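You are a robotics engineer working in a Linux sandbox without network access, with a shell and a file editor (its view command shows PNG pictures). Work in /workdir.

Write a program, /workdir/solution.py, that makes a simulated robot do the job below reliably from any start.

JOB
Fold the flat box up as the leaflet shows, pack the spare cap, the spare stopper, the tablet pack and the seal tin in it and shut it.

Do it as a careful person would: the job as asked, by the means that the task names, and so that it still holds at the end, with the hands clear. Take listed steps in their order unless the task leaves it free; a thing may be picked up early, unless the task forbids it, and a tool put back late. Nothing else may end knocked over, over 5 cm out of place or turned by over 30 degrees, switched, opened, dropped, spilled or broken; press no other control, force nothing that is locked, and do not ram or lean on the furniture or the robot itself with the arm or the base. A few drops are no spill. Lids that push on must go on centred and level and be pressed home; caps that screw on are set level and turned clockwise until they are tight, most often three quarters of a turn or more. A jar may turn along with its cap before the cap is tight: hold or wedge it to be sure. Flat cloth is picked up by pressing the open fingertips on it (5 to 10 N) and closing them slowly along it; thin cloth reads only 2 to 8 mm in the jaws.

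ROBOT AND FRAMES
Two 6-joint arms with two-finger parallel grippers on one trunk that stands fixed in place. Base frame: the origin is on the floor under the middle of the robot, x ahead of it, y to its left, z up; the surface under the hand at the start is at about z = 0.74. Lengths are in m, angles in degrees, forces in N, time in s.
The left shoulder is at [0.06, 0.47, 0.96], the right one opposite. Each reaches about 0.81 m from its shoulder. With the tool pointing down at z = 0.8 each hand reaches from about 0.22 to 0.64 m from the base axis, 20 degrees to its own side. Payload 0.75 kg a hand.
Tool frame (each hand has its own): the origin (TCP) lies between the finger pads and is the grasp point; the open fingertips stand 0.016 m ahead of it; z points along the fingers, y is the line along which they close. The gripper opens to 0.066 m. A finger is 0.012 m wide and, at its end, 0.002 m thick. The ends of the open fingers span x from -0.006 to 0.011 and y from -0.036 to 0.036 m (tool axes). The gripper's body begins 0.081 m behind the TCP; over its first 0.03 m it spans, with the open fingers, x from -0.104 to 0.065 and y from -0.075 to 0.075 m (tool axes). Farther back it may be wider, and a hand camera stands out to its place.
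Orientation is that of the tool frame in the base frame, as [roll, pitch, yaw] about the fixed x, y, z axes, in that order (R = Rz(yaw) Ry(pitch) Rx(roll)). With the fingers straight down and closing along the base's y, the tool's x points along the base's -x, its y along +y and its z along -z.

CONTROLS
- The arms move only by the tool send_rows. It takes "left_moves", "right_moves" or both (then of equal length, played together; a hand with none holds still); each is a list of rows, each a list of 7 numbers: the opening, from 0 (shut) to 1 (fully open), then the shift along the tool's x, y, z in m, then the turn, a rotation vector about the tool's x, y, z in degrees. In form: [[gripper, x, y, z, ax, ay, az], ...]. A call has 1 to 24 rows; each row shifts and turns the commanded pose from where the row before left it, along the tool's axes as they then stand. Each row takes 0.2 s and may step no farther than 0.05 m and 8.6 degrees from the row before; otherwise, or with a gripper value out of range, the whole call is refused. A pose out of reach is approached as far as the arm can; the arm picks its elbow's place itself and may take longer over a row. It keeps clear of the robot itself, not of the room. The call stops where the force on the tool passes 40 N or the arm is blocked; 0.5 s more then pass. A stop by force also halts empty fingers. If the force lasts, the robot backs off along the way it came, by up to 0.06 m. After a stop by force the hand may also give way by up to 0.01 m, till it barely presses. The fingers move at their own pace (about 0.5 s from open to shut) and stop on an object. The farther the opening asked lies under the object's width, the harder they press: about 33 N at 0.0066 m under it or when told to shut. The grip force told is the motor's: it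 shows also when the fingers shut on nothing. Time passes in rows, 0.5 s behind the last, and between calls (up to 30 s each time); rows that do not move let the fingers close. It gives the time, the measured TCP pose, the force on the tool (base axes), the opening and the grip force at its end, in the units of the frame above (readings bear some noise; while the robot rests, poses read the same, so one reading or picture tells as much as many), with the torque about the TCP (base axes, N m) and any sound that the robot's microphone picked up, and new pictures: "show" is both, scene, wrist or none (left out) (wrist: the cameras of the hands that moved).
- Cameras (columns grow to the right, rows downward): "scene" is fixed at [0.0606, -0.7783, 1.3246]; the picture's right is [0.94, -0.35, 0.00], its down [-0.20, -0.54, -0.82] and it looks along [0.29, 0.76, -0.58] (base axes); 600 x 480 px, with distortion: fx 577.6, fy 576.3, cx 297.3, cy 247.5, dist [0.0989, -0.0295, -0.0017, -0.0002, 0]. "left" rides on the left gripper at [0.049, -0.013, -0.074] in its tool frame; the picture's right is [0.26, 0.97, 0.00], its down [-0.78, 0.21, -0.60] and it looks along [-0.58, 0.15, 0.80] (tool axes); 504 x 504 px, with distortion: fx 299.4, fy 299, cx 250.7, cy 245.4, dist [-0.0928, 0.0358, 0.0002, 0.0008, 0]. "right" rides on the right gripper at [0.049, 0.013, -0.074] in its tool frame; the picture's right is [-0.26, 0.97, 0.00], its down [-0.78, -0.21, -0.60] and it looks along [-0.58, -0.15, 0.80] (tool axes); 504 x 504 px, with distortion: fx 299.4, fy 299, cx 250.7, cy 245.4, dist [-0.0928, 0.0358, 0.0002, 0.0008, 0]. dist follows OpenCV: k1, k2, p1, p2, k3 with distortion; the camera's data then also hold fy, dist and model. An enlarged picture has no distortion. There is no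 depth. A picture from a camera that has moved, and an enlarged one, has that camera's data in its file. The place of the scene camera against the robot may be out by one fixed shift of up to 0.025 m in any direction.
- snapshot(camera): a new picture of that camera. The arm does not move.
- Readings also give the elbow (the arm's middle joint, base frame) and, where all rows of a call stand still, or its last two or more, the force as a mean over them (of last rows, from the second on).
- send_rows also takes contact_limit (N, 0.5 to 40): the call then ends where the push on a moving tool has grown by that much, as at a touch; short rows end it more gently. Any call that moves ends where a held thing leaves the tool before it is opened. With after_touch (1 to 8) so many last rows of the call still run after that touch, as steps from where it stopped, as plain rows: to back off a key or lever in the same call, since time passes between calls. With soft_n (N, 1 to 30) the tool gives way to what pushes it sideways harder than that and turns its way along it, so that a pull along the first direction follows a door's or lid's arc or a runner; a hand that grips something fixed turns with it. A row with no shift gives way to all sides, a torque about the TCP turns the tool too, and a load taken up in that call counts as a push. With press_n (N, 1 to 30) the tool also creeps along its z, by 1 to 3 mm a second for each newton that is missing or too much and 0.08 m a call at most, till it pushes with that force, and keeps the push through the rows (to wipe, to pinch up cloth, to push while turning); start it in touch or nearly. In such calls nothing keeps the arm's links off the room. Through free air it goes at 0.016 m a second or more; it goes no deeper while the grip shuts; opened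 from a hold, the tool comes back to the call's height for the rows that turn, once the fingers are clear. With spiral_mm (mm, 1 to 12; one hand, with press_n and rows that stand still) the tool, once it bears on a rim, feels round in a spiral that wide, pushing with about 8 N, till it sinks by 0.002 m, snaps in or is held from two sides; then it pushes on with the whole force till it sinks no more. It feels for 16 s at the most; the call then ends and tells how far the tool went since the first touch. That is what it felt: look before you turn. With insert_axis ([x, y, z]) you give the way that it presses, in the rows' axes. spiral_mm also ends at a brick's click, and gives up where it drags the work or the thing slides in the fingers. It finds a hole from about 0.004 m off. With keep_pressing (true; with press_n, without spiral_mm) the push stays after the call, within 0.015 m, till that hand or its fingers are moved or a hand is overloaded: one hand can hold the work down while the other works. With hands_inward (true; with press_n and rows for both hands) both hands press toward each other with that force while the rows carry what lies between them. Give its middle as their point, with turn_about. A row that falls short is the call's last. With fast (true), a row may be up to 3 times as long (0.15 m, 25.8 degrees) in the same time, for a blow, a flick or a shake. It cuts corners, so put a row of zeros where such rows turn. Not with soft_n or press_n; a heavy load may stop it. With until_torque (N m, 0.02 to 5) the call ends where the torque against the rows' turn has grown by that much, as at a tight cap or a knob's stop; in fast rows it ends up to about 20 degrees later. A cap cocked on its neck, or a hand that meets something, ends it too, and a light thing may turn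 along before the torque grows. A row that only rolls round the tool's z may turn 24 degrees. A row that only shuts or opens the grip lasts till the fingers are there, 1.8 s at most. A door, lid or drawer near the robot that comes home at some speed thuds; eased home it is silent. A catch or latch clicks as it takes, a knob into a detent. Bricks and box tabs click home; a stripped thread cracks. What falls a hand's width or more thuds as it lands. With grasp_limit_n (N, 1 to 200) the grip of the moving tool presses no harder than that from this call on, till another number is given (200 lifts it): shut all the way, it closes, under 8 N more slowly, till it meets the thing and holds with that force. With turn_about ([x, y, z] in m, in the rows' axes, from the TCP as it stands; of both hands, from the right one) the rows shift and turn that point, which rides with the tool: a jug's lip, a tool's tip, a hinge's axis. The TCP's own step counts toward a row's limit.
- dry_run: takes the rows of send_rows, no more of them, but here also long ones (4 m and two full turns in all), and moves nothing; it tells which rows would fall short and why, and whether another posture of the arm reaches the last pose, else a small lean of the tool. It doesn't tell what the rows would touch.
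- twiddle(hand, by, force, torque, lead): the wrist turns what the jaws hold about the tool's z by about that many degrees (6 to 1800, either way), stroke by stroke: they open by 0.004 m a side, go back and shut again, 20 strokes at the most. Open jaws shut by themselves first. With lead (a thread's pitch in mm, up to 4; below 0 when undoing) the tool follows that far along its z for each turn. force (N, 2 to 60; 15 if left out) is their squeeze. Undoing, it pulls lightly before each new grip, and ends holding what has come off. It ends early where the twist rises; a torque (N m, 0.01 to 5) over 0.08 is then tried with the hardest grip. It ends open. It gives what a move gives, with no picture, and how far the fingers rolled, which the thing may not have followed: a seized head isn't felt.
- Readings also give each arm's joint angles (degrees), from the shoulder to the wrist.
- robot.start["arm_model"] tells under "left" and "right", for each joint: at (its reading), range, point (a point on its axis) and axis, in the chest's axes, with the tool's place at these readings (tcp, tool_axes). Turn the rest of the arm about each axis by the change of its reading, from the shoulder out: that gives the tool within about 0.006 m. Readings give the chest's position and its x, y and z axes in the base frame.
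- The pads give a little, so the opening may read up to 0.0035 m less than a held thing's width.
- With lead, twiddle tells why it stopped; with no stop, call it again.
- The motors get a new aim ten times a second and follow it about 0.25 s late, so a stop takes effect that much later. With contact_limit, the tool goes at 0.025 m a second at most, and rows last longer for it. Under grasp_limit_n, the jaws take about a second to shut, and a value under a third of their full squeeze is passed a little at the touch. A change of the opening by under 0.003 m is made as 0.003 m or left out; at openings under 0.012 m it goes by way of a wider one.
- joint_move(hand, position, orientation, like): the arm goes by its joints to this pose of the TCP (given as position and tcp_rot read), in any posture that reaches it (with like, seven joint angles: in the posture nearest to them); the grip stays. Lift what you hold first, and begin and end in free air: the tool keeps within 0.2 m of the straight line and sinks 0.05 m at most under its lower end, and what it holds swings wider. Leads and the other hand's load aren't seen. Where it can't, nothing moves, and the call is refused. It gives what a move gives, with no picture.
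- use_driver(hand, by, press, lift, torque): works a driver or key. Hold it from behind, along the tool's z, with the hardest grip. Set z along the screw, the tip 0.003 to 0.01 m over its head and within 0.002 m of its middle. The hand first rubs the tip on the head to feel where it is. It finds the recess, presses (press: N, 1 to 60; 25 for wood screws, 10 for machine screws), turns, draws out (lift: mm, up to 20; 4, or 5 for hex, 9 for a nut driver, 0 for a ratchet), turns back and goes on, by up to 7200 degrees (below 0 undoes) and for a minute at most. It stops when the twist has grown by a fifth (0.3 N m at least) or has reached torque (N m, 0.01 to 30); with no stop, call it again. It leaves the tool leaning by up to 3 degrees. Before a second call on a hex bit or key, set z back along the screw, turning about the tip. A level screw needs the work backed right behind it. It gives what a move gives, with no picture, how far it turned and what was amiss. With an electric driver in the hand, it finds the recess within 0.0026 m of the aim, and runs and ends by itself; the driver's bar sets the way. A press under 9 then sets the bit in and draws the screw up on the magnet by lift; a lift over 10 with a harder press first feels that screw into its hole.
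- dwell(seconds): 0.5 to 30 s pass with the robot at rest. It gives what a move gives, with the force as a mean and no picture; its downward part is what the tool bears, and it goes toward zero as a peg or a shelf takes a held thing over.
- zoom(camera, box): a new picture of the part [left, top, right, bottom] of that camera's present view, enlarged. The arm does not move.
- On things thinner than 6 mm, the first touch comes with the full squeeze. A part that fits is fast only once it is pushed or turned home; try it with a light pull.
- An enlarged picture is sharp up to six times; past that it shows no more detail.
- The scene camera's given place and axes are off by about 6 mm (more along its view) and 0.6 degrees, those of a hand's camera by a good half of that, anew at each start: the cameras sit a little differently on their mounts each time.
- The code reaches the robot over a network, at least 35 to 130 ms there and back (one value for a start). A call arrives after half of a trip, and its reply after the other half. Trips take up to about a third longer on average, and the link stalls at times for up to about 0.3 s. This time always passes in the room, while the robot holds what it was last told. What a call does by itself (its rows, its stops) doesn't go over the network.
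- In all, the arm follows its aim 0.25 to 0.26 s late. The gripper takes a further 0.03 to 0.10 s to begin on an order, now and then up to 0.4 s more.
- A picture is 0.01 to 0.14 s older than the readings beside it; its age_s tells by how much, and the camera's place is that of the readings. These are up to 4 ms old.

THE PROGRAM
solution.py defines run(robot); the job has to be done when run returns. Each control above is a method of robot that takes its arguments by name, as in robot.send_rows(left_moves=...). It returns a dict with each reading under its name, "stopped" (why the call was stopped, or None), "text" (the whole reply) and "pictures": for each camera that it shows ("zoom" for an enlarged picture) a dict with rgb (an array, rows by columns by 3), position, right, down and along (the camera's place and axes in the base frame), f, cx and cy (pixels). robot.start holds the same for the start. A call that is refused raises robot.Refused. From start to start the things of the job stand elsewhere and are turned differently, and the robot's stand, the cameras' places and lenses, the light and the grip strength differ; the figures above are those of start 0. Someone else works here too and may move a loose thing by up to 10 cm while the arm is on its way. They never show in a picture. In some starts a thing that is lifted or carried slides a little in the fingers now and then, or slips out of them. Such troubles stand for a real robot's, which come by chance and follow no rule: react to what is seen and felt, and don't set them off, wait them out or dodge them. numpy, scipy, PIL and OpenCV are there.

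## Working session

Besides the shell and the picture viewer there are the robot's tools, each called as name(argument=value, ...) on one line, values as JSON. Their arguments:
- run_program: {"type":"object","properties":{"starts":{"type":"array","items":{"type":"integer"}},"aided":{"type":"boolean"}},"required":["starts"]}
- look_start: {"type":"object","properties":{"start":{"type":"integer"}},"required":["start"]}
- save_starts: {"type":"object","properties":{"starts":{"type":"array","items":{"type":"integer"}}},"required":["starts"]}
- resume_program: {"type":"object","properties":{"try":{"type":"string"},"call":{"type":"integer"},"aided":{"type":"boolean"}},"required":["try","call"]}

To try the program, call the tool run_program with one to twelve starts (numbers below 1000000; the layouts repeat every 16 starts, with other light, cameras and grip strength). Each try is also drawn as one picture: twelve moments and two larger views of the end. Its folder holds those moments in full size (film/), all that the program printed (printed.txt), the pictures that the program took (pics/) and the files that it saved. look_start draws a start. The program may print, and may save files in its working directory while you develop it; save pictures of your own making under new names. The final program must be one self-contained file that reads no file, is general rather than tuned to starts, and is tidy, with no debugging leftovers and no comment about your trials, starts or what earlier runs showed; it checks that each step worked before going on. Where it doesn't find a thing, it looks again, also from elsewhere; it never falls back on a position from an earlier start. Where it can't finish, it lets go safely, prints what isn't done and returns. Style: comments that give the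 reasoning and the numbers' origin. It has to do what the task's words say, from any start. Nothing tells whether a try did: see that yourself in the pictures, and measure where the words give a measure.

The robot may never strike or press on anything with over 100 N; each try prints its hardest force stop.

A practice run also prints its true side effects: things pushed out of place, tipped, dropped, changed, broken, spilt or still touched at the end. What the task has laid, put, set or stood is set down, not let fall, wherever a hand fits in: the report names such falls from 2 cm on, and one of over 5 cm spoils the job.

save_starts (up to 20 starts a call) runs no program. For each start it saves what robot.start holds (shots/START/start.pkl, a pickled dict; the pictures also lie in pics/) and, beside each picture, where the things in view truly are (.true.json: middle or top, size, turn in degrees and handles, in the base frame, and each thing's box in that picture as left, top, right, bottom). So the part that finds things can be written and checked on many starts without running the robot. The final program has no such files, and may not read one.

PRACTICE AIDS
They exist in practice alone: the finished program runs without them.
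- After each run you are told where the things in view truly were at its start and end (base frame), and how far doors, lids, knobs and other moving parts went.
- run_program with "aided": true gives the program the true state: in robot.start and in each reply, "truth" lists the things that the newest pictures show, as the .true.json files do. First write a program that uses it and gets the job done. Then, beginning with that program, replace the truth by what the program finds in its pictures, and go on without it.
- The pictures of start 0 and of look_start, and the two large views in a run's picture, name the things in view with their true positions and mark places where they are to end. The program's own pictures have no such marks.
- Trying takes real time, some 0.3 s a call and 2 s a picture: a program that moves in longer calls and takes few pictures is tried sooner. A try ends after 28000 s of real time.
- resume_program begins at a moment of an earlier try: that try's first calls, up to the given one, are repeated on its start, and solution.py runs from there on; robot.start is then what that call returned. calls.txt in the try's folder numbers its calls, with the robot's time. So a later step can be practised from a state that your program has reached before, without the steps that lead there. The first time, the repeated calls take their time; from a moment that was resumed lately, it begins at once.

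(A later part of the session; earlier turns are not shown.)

run_program(starts=[180,181,182,183,184,185,186,187,188,189])

```text
start 180: the program ran to its end; ended at 1450 s after 623 calls; force stops 0; side effects: none; picture: runs/118_start180/film.png
truly, at the start (base frame, m): flat box middle [0.441, 0.005, 0.741], turned -173.0 degrees; spare cap middle [0.39, 0.353, 0.752], turned 129.0 degrees; flat box inside top [0.442, 0.003, 0.743], turned -173.0 degrees; spare stopper middle [0.501, 0.221, 0.753], turned 144.0 degrees; tablet pack middle [0.339, -0.312, 0.75], turned -94.0 degrees; seal tin middle [0.435, -0.375, 0.749], turned -31.0 degrees; flat box right front ear middle [0.317, 0.088, 0.741], turned to -0.0 degrees (shut 90.0, open 0.0); flat box front wall middle [0.429, 0.1, 0.741], turned to -0.0 degrees (shut 90.0, open 0.0); flat box wall top middle [0.426, 0.125, 0.741], turned to -0.0 degrees (shut 90.0, open 0.0); flat box inner wall middle [0.423, 0.149, 0.741], turned to 0.0 degrees (shut 90.0, open 0.0); flat box right side middle [0.329, -0.009, 0.741], turned to 0.0 degrees (shut 90.0, open 0.0); flat box right back ear middle [0.341, -0.103, 0.741], turned to 0.0 degrees (shut 90.0, open 0.0); flat box right lid wing middle [0.363, -0.195, 0.741], turned to 0.0 degrees (shut 90.0, open 0.0); flat box back wall middle [0.453, -0.09, 0.741], turned to -0.0 degrees (shut 90.0, open 0.0); flat box lid middle [0.465, -0.18, 0.741], turned to 0.0 degrees (shut 90.0, open 0.0); flat box left front ear middle [0.541, 0.116, 0.741], turned to -0.0 degrees (shut 90.0, open 0.0)
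truly, at the end (base frame, m): flat box inside top [0.398, 0.048, 0.743], turned -179.0 degrees; flat box wall top middle [0.397, 0.12, 0.785], turned to 86.9 degrees (shut 90.0, open 0.0); flat box front wall middle [0.396, 0.124, 0.763], turned to 89.3 degrees (shut 90.0, open 0.0); flat box inner wall middle [0.397, 0.116, 0.764], turned to 92.1 degrees (shut 90.0, open 0.0); flat box lid flap middle [0.397, 0.112, 0.761], turned to 84.1 degrees (shut 90.0, open 0.0); flat box lid middle [0.399, 0.042, 0.781], turned to 95.4 degrees (shut 90.0, open 0.0); flat box back wall middle [0.4, -0.026, 0.763], turned to 87.3 degrees (shut 90.0, open 0.0); flat box right lid wing middle [0.314, 0.042, 0.765], turned to 97.3 degrees (shut 90.0, open 0.0); flat box right side middle [0.307, 0.047, 0.763], turned to 89.7 degrees (shut 90.0, open 0.0); flat box left side middle [0.49, 0.052, 0.763], turned to 89.7 degrees (shut 90.0, open 0.0)
truly, parts that move: flat box right front ear turns from 90 (shut) to 0 (open) degrees: -0 at the start, -0.9 to 152.6 on the way, 89.5 at the end; flat box front wall turns from 90 (shut) to 0 (open) degrees: -0 at the start, -0.1 to 90.7 on the way, 89.3 at the end; flat box wall top turns from 90 (shut) to 0 (open) degrees: -0 at the start, -0 to 88.7 on the way, 86.9 at the end; flat box inner wall turns from 90 (shut) to 0 (open) degrees: 0 at the start, 0 to 110.1 on the way, 92.1 at the end; flat box right side turns from 90 (shut) to 0 (open) degrees: 0 at the start, 0 to 134.6 on the way, 89.7 at the end; flat box right back ear turns from 90 (shut) to 0 (open) degrees: 0 at the start, -0.9 to 155.2 on the way, 89.5 at the end; flat box right lid wing turns from 90 (shut) to 0 (open) degrees: 0 at the start, 0 to 168.8 on the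 way, 97.3 at the end; flat box back wall turns from 90 (shut) to 0 (open) degrees: -0 at the start, -0.1 to 90.6 on the way, 87.3 at the end
The box is folded, packed and shut.

start 181: the program ran to its end; ended at 1357 s after 584 calls; force stops 0; side effects: none; picture: runs/118_start181/film.png
truly, at the start (base frame, m): flat box middle [0.477, 0.079, 0.741], turned 177.0 degrees; spare cap middle [0.576, 0.312, 0.752], turned -142.0 degrees; flat box inside top [0.476, 0.078, 0.743], turned 177.0 degrees; spare stopper middle [0.334, 0.334, 0.753], turned -81.0 degrees; tablet pack middle [0.359, -0.299, 0.75], turned -102.0 degrees; seal tin middle [0.286, -0.188, 0.749], turned 53.0 degrees; flat box right lid wing middle [0.364, -0.105, 0.741], turned to 0.0 degrees (shut 90.0, open 0.0); flat box right back ear middle [0.359, -0.01, 0.741], turned to 0.0 degrees (shut 90.0, open 0.0); flat box lid middle [0.468, -0.107, 0.741], turned to 0.0 degrees (shut 90.0, open 0.0); flat box lid flap middle [0.464, -0.193, 0.741], turned to 0.0 degrees (shut 90.0, open 0.0); flat box back wall middle [0.472, -0.016, 0.741], turned to -0.0 degrees (shut 90.0, open 0.0); flat box right side middle [0.363, 0.085, 0.741], turned to 0.0 degrees (shut 90.0, open 0.0); flat box right front ear middle [0.368, 0.182, 0.741], turned to -0.0 degrees (shut 90.0, open 0.0); flat box inner wall middle [0.483, 0.224, 0.741], turned to 0.0 degrees (shut 90.0, open 0.0); flat box wall top middle [0.482, 0.2, 0.741], turned to -0.0 degrees (shut 90.0, open 0.0); flat box front wall middle [0.481, 0.175, 0.741], turned to -0.0 degrees (shut 90.0, open 0.0)
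truly, at the end (base frame, m): flat box middle [0.397, 0.057, 0.741], turned -179.0 degrees; flat box inside top [0.397, 0.055, 0.743], turned -179.0 degrees; flat box wall top middle [0.396, 0.128, 0.785], turned to 87.9 degrees (shut 90.0, open 0.0); flat box front wall middle [0.396, 0.131, 0.763], turned to 89.3 degrees (shut 90.0, open 0.0); flat box inner wall middle [0.396, 0.124, 0.764], turned to 91.1 degrees (shut 90.0, open 0.0); flat box lid flap middle [0.396, 0.12, 0.761], turned to 84.1 degrees (shut 90.0, open 0.0); flat box lid middle [0.398, 0.05, 0.781], turned to 95.4 degrees (shut 90.0, open 0.0); flat box back wall middle [0.399, -0.018, 0.763], turned to 87.3 degrees (shut 90.0, open 0.0); flat box right side middle [0.306, 0.056, 0.763], turned to 89.7 degrees (shut 90.0, open 0.0); flat box left side middle [0.489, 0.059, 0.763], turned to 89.7 degrees (shut 90.0, open 0.0); box leaflet middle [0.774, 0.23, 0.873], turned -100.0 degrees
truly, parts that move: flat box right lid wing turns from 90 (shut) to 0 (open) degrees: 0 at the start, 0 to 164.3 on the way, 94.8 at the end; flat box right back ear turns from 90 (shut) to 0 (open) degrees: 0 at the start, 0 to 155 on the way, 89.5 at the end; flat box lid turns from 90 (shut) to 0 (open) degrees: 0 at the start, -0.2 to 95.4 on the way, 95.4 at the end; flat box lid flap turns from 90 (shut) to 0 (open) degrees: 0 at the start, 0 to 107.1 on the way, 84.1 at the end; flat box back wall turns from 90 (shut) to 0 (open) degrees: -0 at the start, -0.1 to 90.6 on the way, 87.3 at the end; flat box right side turns from 90 (shut) to 0 (open) degrees: 0 at the start, 0 to 133.6 on the way, 89.7 at the end; flat box right front ear turns from 90 (shut) to 0 (open) degrees: -0 at the start, -0.1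 to 151.8 on the way, 89.5 at the end; flat box inner wall turns from 90 (shut) to 0 (open) degrees: 0 at the start, 0 to 110.1 on the way, 91.1 at the end
The box is folded, packed and shut.

start 182: the program ran to its end; ended at 1486 s after 631 calls; force stops 0; side effects: none; picture: runs/118_start182/film.png
truly, at the start (base frame, m): flat box middle [0.438, 0.118, 0.741], turned -170.0 degrees; spare cap middle [0.323, 0.348, 0.752], turned -53.0 degrees; flat box inside top [0.439, 0.117, 0.743], turned -170.0 degrees; spare stopper middle [0.619, 0.274, 0.753], turned 70.0 degrees; tablet pack middle [0.324, -0.269, 0.75], turned 22.0 degrees; seal tin middle [0.45, -0.348, 0.749], turned -159.0 degrees; flat box right lid wing middle [0.368, -0.085, 0.741], turned to 0.0 degrees (shut 90.0, open 0.0); flat box right back ear middle [0.343, 0.006, 0.741], turned to 0.0 degrees (shut 90.0, open 0.0); flat box lid middle [0.469, -0.065, 0.741], turned to 0.0 degrees (shut 90.0, open 0.0); flat box lid flap middle [0.484, -0.15, 0.741], turned to 0.0 degrees (shut 90.0, open 0.0); flat box back wall middle [0.454, 0.024, 0.741], turned to -0.0 degrees (shut 90.0, open 0.0); flat box right side middle [0.327, 0.099, 0.741], turned to 0.0 degrees (shut 90.0, open 0.0); flat box right front ear middle [0.311, 0.196, 0.741], turned to -0.0 degrees (shut 90.0, open 0.0); flat box wall top middle [0.418, 0.237, 0.741], turned to -0.0 degrees (shut 90.0, open 0.0); flat box inner wall middle [0.414, 0.261, 0.741], turned to 0.0 degrees (shut 90.0, open 0.0); flat box front wall middle [0.422, 0.213, 0.741], turned to -0.0 degrees (shut 90.0, open 0.0)
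truly, at the end (base frame, m): flat box middle [0.408, 0.053, 0.741], turned -179.0 degrees; flat box inside top [0.408, 0.051, 0.743], turned -179.0 degrees; flat box wall top middle [0.407, 0.124, 0.785], turned to 86.8 degrees (shut 90.0, open 0.0); flat box front wall middle [0.407, 0.127, 0.763], turned to 89.3 degrees (shut 90.0, open 0.0); flat box inner wall middle [0.407, 0.12, 0.764], turned to 92.3 degrees (shut 90.0, open 0.0); flat box lid flap middle [0.407, 0.116, 0.761], turned to 84.1 degrees (shut 90.0, open 0.0); flat box lid middle [0.408, 0.046, 0.781], turned to 95.4 degrees (shut 90.0, open 0.0); flat box back wall middle [0.409, -0.022, 0.763], turned to 87.3 degrees (shut 90.0, open 0.0); flat box right side middle [0.316, 0.052, 0.763], turned to 89.7 degrees (shut 90.0, open 0.0); flat box left side middle [0.499, 0.054, 0.763], turned to 89.7 degrees (shut 90.0, open 0.0); box leaflet middle [0.761, -0.057, 0.873], turned -103.0 degrees
truly, parts that move: flat box right lid wing turns from 90 (shut) to 0 (open) degrees: 0 at the start, 0 to 167.7 on the way, 97.1 at the end; flat box right back ear turns from 90 (shut) to 0 (open) degrees: 0 at the start, 0 to 152 on the way, 89.4 at the end; flat box lid turns from 90 (shut) to 0 (open) degrees: 0 at the start, -0.3 to 95.4 on the way, 95.4 at the end; flat box lid flap turns from 90 (shut) to 0 (open) degrees: 0 at the start, 0 to 106.6 on the way, 84.1 at the end; flat box back wall turns from 90 (shut) to 0 (open) degrees: -0 at the start, -0.4 to 90.6 on the way, 87.3 at the end; flat box right side turns from 90 (shut) to 0 (open) degrees: 0 at the start, 0 to 132.4 on the way, 89.7 at the end; flat box right front ear turns from 90 (shut) to 0 (open) degrees: -0 at the start, -0.2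 to 153.2 on the way, 89.5 at the end; flat box wall top turns from 90 (shut) to 0 (open) degrees: -0 at the start, -0 to 88.3 on the way, 86.8 at the end
The box is folded, packed and shut.

start 183: the program ran to its end; ended at 1480 s after 599 calls; force stops 1, the hardest at 40 N; side effects: none; picture: runs/118_start183/film.png
truly, at the start (base frame, m): flat box middle [0.262, 0.054, 0.741], turned -142.0 degrees; spare cap middle [0.294, 0.502, 0.752], turned -33.0 degrees; flat box inside top [0.263, 0.052, 0.743], turned -142.0 degrees; spare stopper middle [0.512, 0.422, 0.753], turned -165.0 degrees; tablet pack middle [0.311, -0.273, 0.75], turned 162.0 degrees; seal tin middle [0.468, -0.297, 0.749], turned -6.0 degrees; flat box lid middle [0.377, -0.093, 0.741], turned to 0.0 degrees (shut 90.0, open 0.0); flat box back wall middle [0.321, -0.022, 0.741], turned to -0.0 degrees (shut 90.0, open 0.0); flat box right lid wing middle [0.297, -0.159, 0.741], turned to 0.0 degrees (shut 90.0, open 0.0); flat box left front ear middle [0.29, 0.2, 0.741], turned to -0.0 degrees (shut 90.0, open 0.0); flat box lid flap middle [0.43, -0.16, 0.741], turned to 0.0 degrees (shut 90.0, open 0.0); flat box right back ear middle [0.232, -0.091, 0.741], turned to 0.0 degrees (shut 90.0, open 0.0); flat box left lid wing middle [0.46, -0.031, 0.741], turned to 0.0 degrees (shut 90.0, open 0.0); flat box left side middle [0.351, 0.124, 0.741], turned to 0.0 degrees (shut 90.0, open 0.0); flat box left back ear middle [0.409, 0.049, 0.741], turned to 0.0 degrees (shut 90.0, open 0.0); flat box right side middle [0.173, -0.016, 0.741], turned to 0.0 degrees (shut 90.0, open 0.0)
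truly, at the end (base frame, m): flat box inside top [0.403, 0.076, 0.743], turned -172.0 degrees; flat box wall top middle [0.392, 0.148, 0.785], turned to 87.4 degrees (shut 90.0, open 0.0); flat box front wall middle [0.392, 0.152, 0.763], turned to 89.3 degrees (shut 90.0, open 0.0); flat box inner wall middle [0.393, 0.145, 0.764], turned to 91.7 degrees (shut 90.0, open 0.0); flat box lid flap middle [0.393, 0.14, 0.761], turned to 84.1 degrees (shut 90.0, open 0.0); flat box lid middle [0.403, 0.071, 0.781], turned to 95.4 degrees (shut 90.0, open 0.0); flat box back wall middle [0.413, 0.004, 0.763], turned to 87.3 degrees (shut 90.0, open 0.0); flat box left side middle [0.493, 0.091, 0.763], turned to 89.7 degrees (shut 90.0, open 0.0); flat box right lid wing middle [0.319, 0.061, 0.765], turned to 97.4 degrees (shut 90.0, open 0.0); flat box right side middle [0.312, 0.065, 0.763], turned to 89.7 degrees (shut 90.0, open 0.0); box leaflet middle [0.683, 0.107, 0.873], turned -74.0 degrees
truly, parts that move: flat box lid turns from 90 (shut) to 0 (open) degrees: 0 at the start, -0.2 to 95.4 on the way, 95.4 at the end; flat box back wall turns from 90 (shut) to 0 (open) degrees: -0 at the start, -0.2 to 90.6 on the way, 87.3 at the end; flat box right lid wing turns from 90 (shut) to 0 (open) degrees: 0 at the start, 0 to 167.8 on the way, 97.4 at the end; flat box left front ear turns from 90 (shut) to 0 (open) degrees: -0 at the start, -0 to 144.9 on the way, 89.5 at the end; flat box lid flap turns from 90 (shut) to 0 (open) degrees: 0 at the start, 0 to 106.4 on the way, 84.1 at the end; flat box right back ear turns from 90 (shut) to 0 (open) degrees: 0 at the start, -0.6 to 152.9 on the way, 89.4 at the end; flat box left lid wing turns from 90 (shut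) to 0 (open) degrees: 0 at the start, 0 to 172 on the way, 99.9 at the end; flat box left side turns from 90 (shut) to 0 (open) degrees: 0 at the start, 0 to 131.9 on the way, 89.7 at the end
The box is folded, packed and shut.

start 184: the program ran to its end; ended at 1506 s after 632 calls; force stops 1, the hardest at 40 N; side effects: none; picture: runs/118_start184/film.png
truly, at the start (base frame, m): flat box middle [0.428, 0.036, 0.741], turned 162.0 degrees; spare cap middle [0.396, 0.285, 0.752], turned 46.0 degrees; flat box inside top [0.428, 0.035, 0.743], turned 162.0 degrees; spare stopper middle [0.605, 0.239, 0.753], turned -156.0 degrees; tablet pack middle [0.49, -0.366, 0.75], turned 28.0 degrees; seal tin middle [0.586, -0.264, 0.749], turned -66.0 degrees; flat box lid middle [0.37, -0.141, 0.741], turned to 0.0 degrees (shut 90.0, open 0.0); flat box lid flap middle [0.343, -0.222, 0.741], turned to 0.0 degrees (shut 90.0, open 0.0); flat box left lid wing middle [0.467, -0.176, 0.741], turned to 0.0 degrees (shut 90.0, open 0.0); flat box back wall middle [0.398, -0.055, 0.741], turned to -0.0 degrees (shut 90.0, open 0.0); flat box right lid wing middle [0.271, -0.111, 0.741], turned to 0.0 degrees (shut 90.0, open 0.0); flat box left back ear middle [0.506, -0.09, 0.741], turned to 0.0 degrees (shut 90.0, open 0.0); flat box right back ear middle [0.291, -0.019, 0.741], turned to 0.0 degrees (shut 90.0, open 0.0); flat box right front ear middle [0.352, 0.165, 0.741], turned to -0.0 degrees (shut 90.0, open 0.0); flat box right side middle [0.321, 0.072, 0.741], turned to 0.0 degrees (shut 90.0, open 0.0); flat box left side middle [0.536, 0.001, 0.741], turned to 0.0 degrees (shut 90.0, open 0.0)
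truly, at the end (base frame, m): flat box inside top [0.402, 0.047, 0.743], turned -179.0 degrees; flat box wall top middle [0.401, 0.119, 0.785], turned to 87.4 degrees (shut 90.0, open 0.0); flat box front wall middle [0.401, 0.123, 0.763], turned to 89.3 degrees (shut 90.0, open 0.0); flat box inner wall middle [0.401, 0.115, 0.764], turned to 91.6 degrees (shut 90.0, open 0.0); flat box lid flap middle [0.401, 0.111, 0.761], turned to 84.1 degrees (shut 90.0, open 0.0); flat box lid middle [0.402, 0.041, 0.781], turned to 95.4 degrees (shut 90.0, open 0.0); flat box back wall middle [0.403, -0.027, 0.763], turned to 87.3 degrees (shut 90.0, open 0.0); flat box right side middle [0.31, 0.047, 0.763], turned to 89.6 degrees (shut 90.0, open 0.0); flat box left side middle [0.493, 0.049, 0.763], turned to 89.6 degrees (shut 90.0, open 0.0)
truly, parts that move: flat box lid turns from 90 (shut) to 0 (open) degrees: 0 at the start, -0.2 to 95.4 on the way, 95.4 at the end; flat box lid flap turns from 90 (shut) to 0 (open) degrees: 0 at the start, 0 to 106.7 on the way, 84.1 at the end; flat box left lid wing turns from 90 (shut) to 0 (open) degrees: 0 at the start, 0 to 172 on the way, 100.1 at the end; flat box back wall turns from 90 (shut) to 0 (open) degrees: -0 at the start, -0.1 to 90.6 on the way, 87.3 at the end; flat box right lid wing turns from 90 (shut) to 0 (open) degrees: 0 at the start, 0 to 171.3 on the way, 99.2 at the end; flat box left back ear turns from 90 (shut) to 0 (open) degrees: 0 at the start, -0.5 to 148.9 on the way, 89.4 at the end; flat box right back ear turns from 90 (shut) to 0 (open) degrees: 0 at the start, 0 to 155.6 on the way, 89.4 at the end; flat box right front ear turns from 90 (shut) to 0 (open) degrees: -0 at the start, -0.2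 to 154.8 on the way, 89.5 at the end
The box is folded, packed and shut.

start 185: the program ran to its end; ended at 1479 s after 624 calls; force stops 0; side effects: none; picture: runs/118_start185/film.png
truly, at the start (base frame, m): flat box middle [0.377, 0.015, 0.741], turned 146.0 degrees; spare cap middle [0.48, 0.215, 0.752], turned -104.0 degrees; flat box inside top [0.376, 0.014, 0.743], turned 146.0 degrees; spare stopper middle [0.323, 0.345, 0.753], turned -115.0 degrees; tablet pack middle [0.417, -0.319, 0.75], turned 32.0 degrees; seal tin middle [0.44, -0.419, 0.749], turned 129.0 degrees; flat box lid middle [0.273, -0.14, 0.741], turned to 0.0 degrees (shut 90.0, open 0.0); flat box left lid wing middle [0.357, -0.199, 0.741], turned to 0.0 degrees (shut 90.0, open 0.0); flat box back wall middle [0.323, -0.064, 0.741], turned to -0.0 degrees (shut 90.0, open 0.0); flat box left back ear middle [0.418, -0.127, 0.741], turned to 0.0 degrees (shut 90.0, open 0.0); flat box right front ear middle [0.338, 0.159, 0.741], turned to -0.0 degrees (shut 90.0, open 0.0); flat box lid flap middle [0.225, -0.211, 0.741], turned to 0.0 degrees (shut 90.0, open 0.0); flat box right side middle [0.283, 0.078, 0.741], turned to 0.0 degrees (shut 90.0, open 0.0); flat box front wall middle [0.43, 0.095, 0.741], turned to -0.0 degrees (shut 90.0, open 0.0); flat box wall top middle [0.444, 0.115, 0.741], turned to -0.0 degrees (shut 90.0, open 0.0); flat box inner wall middle [0.458, 0.136, 0.741], turned to 0.0 degrees (shut 90.0, open 0.0)
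truly, at the end (base frame, m): flat box inside top [0.403, 0.05, 0.743], turned -179.0 degrees; flat box wall top middle [0.401, 0.123, 0.785], turned to 87.7 degrees (shut 90.0, open 0.0); flat box front wall middle [0.401, 0.126, 0.763], turned to 89.3 degrees (shut 90.0, open 0.0); flat box inner wall middle [0.401, 0.119, 0.764], turned to 91.4 degrees (shut 90.0, open 0.0); flat box lid flap middle [0.401, 0.114, 0.761], turned to 84.4 degrees (shut 90.0, open 0.0); flat box lid middle [0.403, 0.044, 0.782], turned to 95.1 degrees (shut 90.0, open 0.0); flat box back wall middle [0.404, -0.024, 0.763], turned to 87.3 degrees (shut 90.0, open 0.0); flat box right lid wing middle [0.318, 0.045, 0.765], turned to 97.2 degrees (shut 90.0, open 0.0); flat box right side middle [0.311, 0.05, 0.763], turned to 89.6 degrees (shut 90.0, open 0.0); flat box left side middle [0.494, 0.053, 0.763], turned to 89.6 degrees (shut 90.0, open 0.0); box leaflet middle [0.69, -0.093, 0.873], turned -81.0 degrees
truly, parts that move: flat box lid turns from 90 (shut) to 0 (open) degrees: 0 at the start, -0.3 to 95.1 on the way, 95.1 at the end; flat box left lid wing turns from 90 (shut) to 0 (open) degrees: 0 at the start, 0 to 172 on the way, 99.7 at the end; flat box back wall turns from 90 (shut) to 0 (open) degrees: -0 at the start, -0.1 to 90.6 on the way, 87.3 at the end; flat box left back ear turns from 90 (shut) to 0 (open) degrees: 0 at the start, -0.4 to 148.6 on the way, 89.4 at the end; flat box right front ear turns from 90 (shut) to 0 (open) degrees: -0 at the start, -1.1 to 153.5 on the way, 89.5 at the end; flat box lid flap turns from 90 (shut) to 0 (open) degrees: 0 at the start, 0 to 106.7 on the way, 84.4 at the end; flat box right side turns from 90 (shut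) to 0 (open) degrees: 0 at the start, 0 to 134.7 on the way, 89.6 at the end; flat box front wall turns from 90 (shut) to 0 (open) degrees: -0 at the start, -0.1 to 90.7 on the way, 89.3 at the end
The box is folded, packed and shut.

start 186: the program ran to its end; ended at 1575 s after 666 calls; force stops 0; side effects: none; picture: runs/118_start186/film.png
truly, at the start (base frame, m): flat box middle [0.482, 0.003, 0.741], turned 179.0 degrees; spare cap middle [0.469, 0.332, 0.752], turned -46.0 degrees; flat box inside top [0.482, 0.002, 0.743], turned 179.0 degrees; spare stopper middle [0.555, 0.281, 0.753], turned -69.0 degrees; tablet pack middle [0.461, -0.352, 0.75], turned -155.0 degrees; seal tin middle [0.664, -0.297, 0.749], turned -140.0 degrees; flat box right back ear middle [0.367, -0.089, 0.741], turned to 0.0 degrees (shut 90.0, open 0.0); flat box right lid wing middle [0.375, -0.183, 0.741], turned to 0.0 degrees (shut 90.0, open 0.0); flat box right front ear middle [0.371, 0.104, 0.741], turned to -0.0 degrees (shut 90.0, open 0.0); flat box right side middle [0.369, 0.006, 0.741], turned to 0.0 degrees (shut 90.0, open 0.0); flat box lid middle [0.478, -0.183, 0.741], turned to 0.0 degrees (shut 90.0, open 0.0); flat box back wall middle [0.48, -0.092, 0.741], turned to -0.0 degrees (shut 90.0, open 0.0); flat box inner wall middle [0.485, 0.148, 0.741], turned to 0.0 degrees (shut 90.0, open 0.0); flat box wall top middle [0.485, 0.124, 0.741], turned to -0.0 degrees (shut 90.0, open 0.0); flat box front wall middle [0.484, 0.099, 0.741], turned to -0.0 degrees (shut 90.0, open 0.0); flat box lid flap middle [0.476, -0.269, 0.741], turned to 0.0 degrees (shut 90.0, open 0.0)
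truly, at the end (base frame, m): flat box inside top [0.404, 0.037, 0.743], turned -179.0 degrees; flat box wall top middle [0.402, 0.11, 0.785], turned to 89.1 degrees (shut 90.0, open 0.0); flat box front wall middle [0.402, 0.113, 0.763], turned to 89.3 degrees (shut 90.0, open 0.0); flat box inner wall middle [0.402, 0.106, 0.763], turned to 90.0 degrees (shut 90.0, open 0.0); flat box lid flap middle [0.402, 0.101, 0.761], turned to 84.1 degrees (shut 90.0, open 0.0); flat box lid middle [0.404, 0.032, 0.781], turned to 95.4 degrees (shut 90.0, open 0.0); flat box back wall middle [0.406, -0.037, 0.763], turned to 87.3 degrees (shut 90.0, open 0.0); flat box right side middle [0.312, 0.036, 0.763], turned to 89.6 degrees (shut 90.0, open 0.0); flat box left side middle [0.496, 0.041, 0.763], turned to 89.6 degrees (shut 90.0, open 0.0)
truly, parts that move: flat box right back ear turns from 90 (shut) to 0 (open) degrees: 0 at the start, -0.7 to 156 on the way, 89.4 at the end; flat box right lid wing turns from 90 (shut) to 0 (open) degrees: 0 at the start, 0 to 169.4 on the way, 97.6 at the end; flat box right front ear turns from 90 (shut) to 0 (open) degrees: -0 at the start, -0.7 to 154.4 on the way, 89.5 at the end; flat box right side turns from 90 (shut) to 0 (open) degrees: 0 at the start, 0 to 134.5 on the way, 89.6 at the end; flat box lid turns from 90 (shut) to 0 (open) degrees: 0 at the start, -0.4 to 95.4 on the way, 95.4 at the end; flat box back wall turns from 90 (shut) to 0 (open) degrees: -0 at the start, -0.2 to 90.6 on the way, 87.3 at the end; flat box inner wall turns from 90 (shut) to 0 (open) degrees: 0 at the start, -0.1 to 110.1 on the way, 90 at the end; flat box wall top turns from 90 (shut) to 0 (open) degrees: -0 at the start, -0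 to 90.9 on the way, 89.1 at the end
The box is folded, packed and shut.

start 187: the program ran to its end; ended at 1459 s after 601 calls; force stops 1, the hardest at 40 N; side effects: none; picture: runs/118_start187/film.png
truly, at the start (base frame, m): flat box middle [0.335, -0.06, 0.741], turned 144.0 degrees; spare cap middle [0.437, 0.304, 0.752], turned -21.0 degrees; flat box inside top [0.334, -0.061, 0.743], turned 144.0 degrees; spare stopper middle [0.473, 0.177, 0.753], turned 8.0 degrees; tablet pack middle [0.52, -0.399, 0.75], turned 26.0 degrees; seal tin middle [0.303, -0.39, 0.749], turned -85.0 degrees; flat box right front ear middle [0.301, 0.086, 0.741], turned to -0.0 degrees (shut 90.0, open 0.0); flat box wall top middle [0.406, 0.037, 0.741], turned to -0.0 degrees (shut 90.0, open 0.0); flat box inner wall middle [0.42, 0.057, 0.741], turned to 0.0 degrees (shut 90.0, open 0.0); flat box front wall middle [0.391, 0.017, 0.741], turned to -0.0 degrees (shut 90.0, open 0.0); flat box right side middle [0.243, 0.007, 0.741], turned to 0.0 degrees (shut 90.0, open 0.0); flat box left back ear middle [0.37, -0.203, 0.741], turned to 0.0 degrees (shut 90.0, open 0.0); flat box left lid wing middle [0.307, -0.274, 0.741], turned to 0.0 degrees (shut 90.0, open 0.0); flat box left side middle [0.426, -0.127, 0.741], turned to 0.0 degrees (shut 90.0, open 0.0); flat box left front ear middle [0.484, -0.048, 0.741], turned to -0.0 degrees (shut 90.0, open 0.0); flat box back wall middle [0.278, -0.137, 0.741], turned to -0.0 degrees (shut 90.0, open 0.0)
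truly, at the end (base frame, m): flat box inside top [0.397, 0.053, 0.743], turned -179.0 degrees; flat box wall top middle [0.396, 0.126, 0.785], turned to 87.0 degrees (shut 90.0, open 0.0); flat box front wall middle [0.396, 0.129, 0.763], turned to 89.3 degrees (shut 90.0, open 0.0); flat box inner wall middle [0.396, 0.122, 0.764], turned to 92.1 degrees (shut 90.0, open 0.0); flat box lid flap middle [0.396, 0.117, 0.761], turned to 84.4 degrees (shut 90.0, open 0.0); flat box lid middle [0.397, 0.048, 0.781], turned to 95.2 degrees (shut 90.0, open 0.0); flat box back wall middle [0.398, -0.02, 0.763], turned to 87.5 degrees (shut 90.0, open 0.0); flat box right lid wing middle [0.312, 0.049, 0.765], turned to 97.4 degrees (shut 90.0, open 0.0); flat box right side middle [0.305, 0.053, 0.763], turned to 89.6 degrees (shut 90.0, open 0.0); flat box left side middle [0.489, 0.056, 0.763], turned to 89.6 degrees (shut 90.0, open 0.0); box leaflet middle [0.729, -0.024, 0.873], turned -76.0 degrees
truly, parts that move: flat box right front ear turns from 90 (shut) to 0 (open) degrees: -0 at the start, -1.6 to 154 on the way, 89.5 at the end; flat box wall top turns from 90 (shut) to 0 (open) degrees: -0 at the start, -0 to 89.1 on the way, 87 at the end; flat box inner wall turns from 90 (shut) to 0 (open) degrees: 0 at the start, 0 to 110.5 on the way, 92.1 at the end; flat box front wall turns from 90 (shut) to 0 (open) degrees: -0 at the start, -0.1 to 90.7 on the way, 89.3 at the end; flat box right side turns from 90 (shut) to 0 (open) degrees: 0 at the start, 0 to 135.1 on the way, 89.6 at the end; flat box left back ear turns from 90 (shut) to 0 (open) degrees: 0 at the start, -0.4 to 148.4 on the way, 89.4 at the end; flat box left lid wing turns from 90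 (shut) to 0 (open) degrees: 0 at the start, 0 to 172 on the way, 100.2 at the end; flat box left side turns from 90 (shut) to 0 (open) degrees: 0 at the start, 0 to 134.3 on the way, 89.6 at the end
The box is folded, packed and shut.

start 188: the program ran to its end; ended at 1374 s after 581 calls; force stops 0; side effects: none; picture: runs/118_start188/film.png
truly, at the start (base frame, m): flat box middle [0.457, -0.029, 0.741], turned -153.0 degrees; spare cap middle [0.534, 0.375, 0.752], turned -80.0 degrees; flat box inside top [0.458, -0.03, 0.743], turned -153.0 degrees; spare stopper middle [0.29, 0.368, 0.753], turned 57.0 degrees; tablet pack middle [0.464, -0.368, 0.75], turned -80.0 degrees; seal tin middle [0.334, -0.224, 0.749], turned -11.0 degrees; flat box right side middle [0.356, -0.079, 0.741], turned to 0.0 degrees (shut 90.0, open 0.0); flat box right back ear middle [0.399, -0.164, 0.741], turned to 0.0 degrees (shut 90.0, open 0.0); flat box inner wall middle [0.392, 0.101, 0.741], turned to 0.0 degrees (shut 90.0, open 0.0); flat box right front ear middle [0.312, 0.008, 0.741], turned to -0.0 degrees (shut 90.0, open 0.0); flat box wall top middle [0.403, 0.079, 0.741], turned to -0.0 degrees (shut 90.0, open 0.0); flat box front wall middle [0.414, 0.057, 0.741], turned to -0.0 degrees (shut 90.0, open 0.0); flat box back wall middle [0.5, -0.114, 0.741], turned to -0.0 degrees (shut 90.0, open 0.0); flat box right lid wing middle [0.45, -0.244, 0.741], turned to 0.0 degrees (shut 90.0, open 0.0); flat box left front ear middle [0.514, 0.11, 0.741], turned to -0.0 degrees (shut 90.0, open 0.0); flat box lid middle [0.541, -0.195, 0.741], turned to 0.0 degrees (shut 90.0, open 0.0)
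truly, at the end (base frame, m): flat box inside top [0.391, 0.054, 0.743], turned -176.0 degrees; flat box wall top middle [0.386, 0.126, 0.785], turned to 87.0 degrees (shut 90.0, open 0.0); flat box front wall middle [0.385, 0.129, 0.763], turned to 89.3 degrees (shut 90.0, open 0.0); flat box inner wall middle [0.386, 0.122, 0.764], turned to 92.0 degrees (shut 90.0, open 0.0); flat box lid flap middle [0.386, 0.118, 0.761], turned to 84.1 degrees (shut 90.0, open 0.0); flat box lid middle [0.391, 0.048, 0.781], turned to 95.4 degrees (shut 90.0, open 0.0); flat box back wall middle [0.396, -0.02, 0.763], turned to 87.3 degrees (shut 90.0, open 0.0); flat box right lid wing middle [0.307, 0.044, 0.765], turned to 97.3 degrees (shut 90.0, open 0.0); flat box right side middle [0.299, 0.048, 0.763], turned to 89.6 degrees (shut 90.0, open 0.0); flat box left side middle [0.482, 0.062, 0.763], turned to 89.6 degrees (shut 90.0, open 0.0)
truly, parts that move: flat box right side turns from 90 (shut) to 0 (open) degrees: 0 at the start, 0 to 135.3 on the way, 89.6 at the end; flat box right back ear turns from 90 (shut) to 0 (open) degrees: 0 at the start, -1.9 to 154.6 on the way, 89.5 at the end; flat box inner wall turns from 90 (shut) to 0 (open) degrees: 0 at the start, -0.2 to 110 on the way, 92 at the end; flat box right front ear turns from 90 (shut) to 0 (open) degrees: -0 at the start, -1.9 to 154.3 on the way, 89.5 at the end; flat box wall top turns from 90 (shut) to 0 (open) degrees: -0 at the start, -0 to 88.9 on the way, 87 at the end; flat box front wall turns from 90 (shut) to 0 (open) degrees: -0 at the start, -0.1 to 90.7 on the way, 89.3 at the end; flat box back wall turns from 90 (shut) to 0 (open) degrees: -0 at the start, -0.1 to 90.6 on the way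, 87.3 at the end; flat box right lid wing turns from 90 (shut) to 0 (open) degrees: 0 at the start, 0 to 168.4 on the way, 97.3 at the end
The box is folded, packed and shut.

start 189: the program ran to its end; ended at 1438 s after 613 calls; force stops 0; side effects: none; picture: runs/118_start189/film.png
truly, at the start (base frame, m): flat box middle [0.341, 0.115, 0.741], turned -168.0 degrees; spare cap middle [0.33, 0.317, 0.752], turned -31.0 degrees; flat box inside top [0.342, 0.113, 0.743], turned -168.0 degrees; spare stopper middle [0.518, 0.333, 0.753], turned 110.0 degrees; tablet pack middle [0.292, -0.293, 0.75], turned 172.0 degrees; seal tin middle [0.445, -0.245, 0.749], turned -119.0 degrees; flat box front wall middle [0.322, 0.208, 0.741], turned to -0.0 degrees (shut 90.0, open 0.0); flat box wall top middle [0.317, 0.233, 0.741], turned to -0.0 degrees (shut 90.0, open 0.0); flat box left front ear middle [0.432, 0.233, 0.741], turned to -0.0 degrees (shut 90.0, open 0.0); flat box inner wall middle [0.312, 0.257, 0.741], turned to 0.0 degrees (shut 90.0, open 0.0); flat box lid middle [0.379, -0.068, 0.741], turned to 0.0 degrees (shut 90.0, open 0.0); flat box left side middle [0.452, 0.137, 0.741], turned to 0.0 degrees (shut 90.0, open 0.0); flat box right lid wing middle [0.278, -0.091, 0.741], turned to 0.0 degrees (shut 90.0, open 0.0); flat box lid flap middle [0.396, -0.152, 0.741], turned to 0.0 degrees (shut 90.0, open 0.0); flat box back wall middle [0.361, 0.021, 0.741], turned to -0.0 degrees (shut 90.0, open 0.0); flat box right back ear middle [0.25, -0.001, 0.741], turned to 0.0 degrees (shut 90.0, open 0.0)
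truly, at the end (base frame, m): flat box inside top [0.398, 0.07, 0.743], turned -174.0 degrees; flat box wall top middle [0.39, 0.142, 0.785], turned to 86.5 degrees (shut 90.0, open 0.0); flat box front wall middle [0.39, 0.146, 0.763], turned to 89.3 degrees (shut 90.0, open 0.0); flat box inner wall middle [0.391, 0.139, 0.764], turned to 92.5 degrees (shut 90.0, open 0.0); flat box lid flap middle [0.391, 0.134, 0.761], turned to 84.1 degrees (shut 90.0, open 0.0); flat box lid middle [0.398, 0.065, 0.781], turned to 95.4 degrees (shut 90.0, open 0.0); flat box back wall middle [0.406, -0.003, 0.763], turned to 87.3 degrees (shut 90.0, open 0.0); flat box left side middle [0.489, 0.081, 0.763], turned to 89.7 degrees (shut 90.0, open 0.0); flat box right lid wing middle [0.314, 0.058, 0.765], turned to 97.8 degrees (shut 90.0, open 0.0); flat box right side middle [0.307, 0.062, 0.763], turned to 89.7 degrees (shut 90.0, open 0.0); box leaflet middle [0.638, -0.074, 0.873], turned -81.0 degrees
truly, parts that move: flat box front wall turns from 90 (shut) to 0 (open) degrees: -0 at the start, -0.1 to 90.7 on the way, 89.3 at the end; flat box wall top turns from 90 (shut) to 0 (open) degrees: -0 at the start, -0 to 88.3 on the way, 86.5 at the end; flat box left front ear turns from 90 (shut) to 0 (open) degrees: -0 at the start, -1.2 to 145.1 on the way, 89.5 at the end; flat box inner wall turns from 90 (shut) to 0 (open) degrees: 0 at the start, 0 to 109.9 on the way, 92.5 at the end; flat box lid turns from 90 (shut) to 0 (open) degrees: 0 at the start, -0.2 to 95.4 on the way, 95.4 at the end; flat box left side turns from 90 (shut) to 0 (open) degrees: 0 at the start, 0 to 134.8 on the way, 89.7 at the end; flat box right lid wing turns from 90 (shut) to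 0 (open) degrees: 0 at the start, 0 to 169.3 on the way, 97.8 at the end; flat box lid flap turns from 90 (shut) to 0 (open) degrees: 0 at the start, 0 to 106.8 on the way, 84.1 at the end
The box is folded, packed and shut.
```

```bash
cd /workdir; python3 dev/inside.py 118; cmp solution.py final_116.py && cmp solution.py runs/118_start189/solution.py && echo "solution.py is the tested file"
```

```text
solution.py is the tested file
```

View /tmp/m.png

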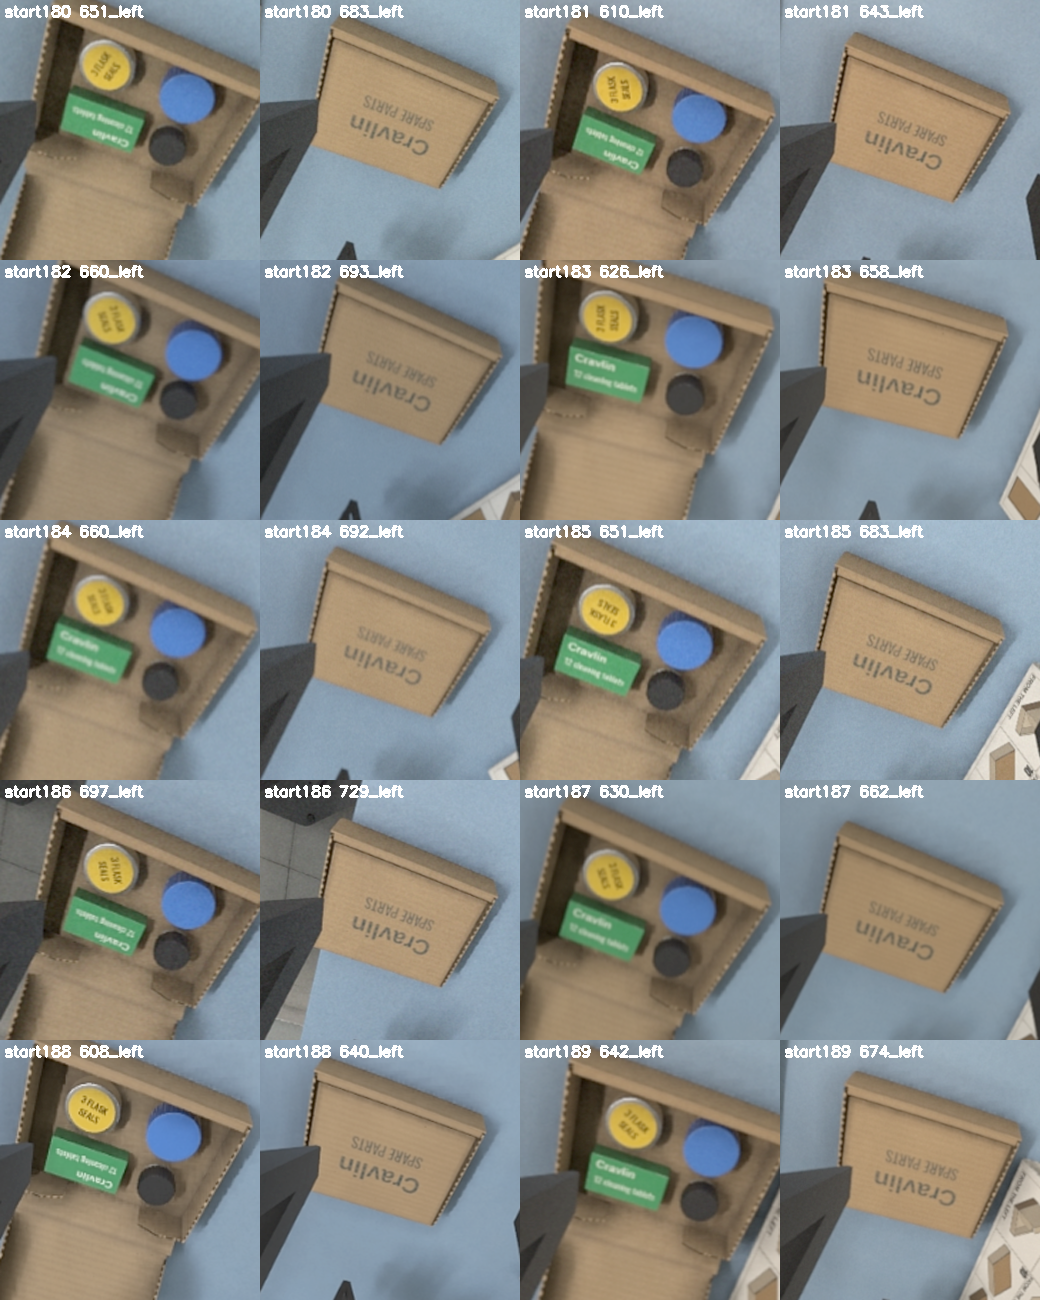

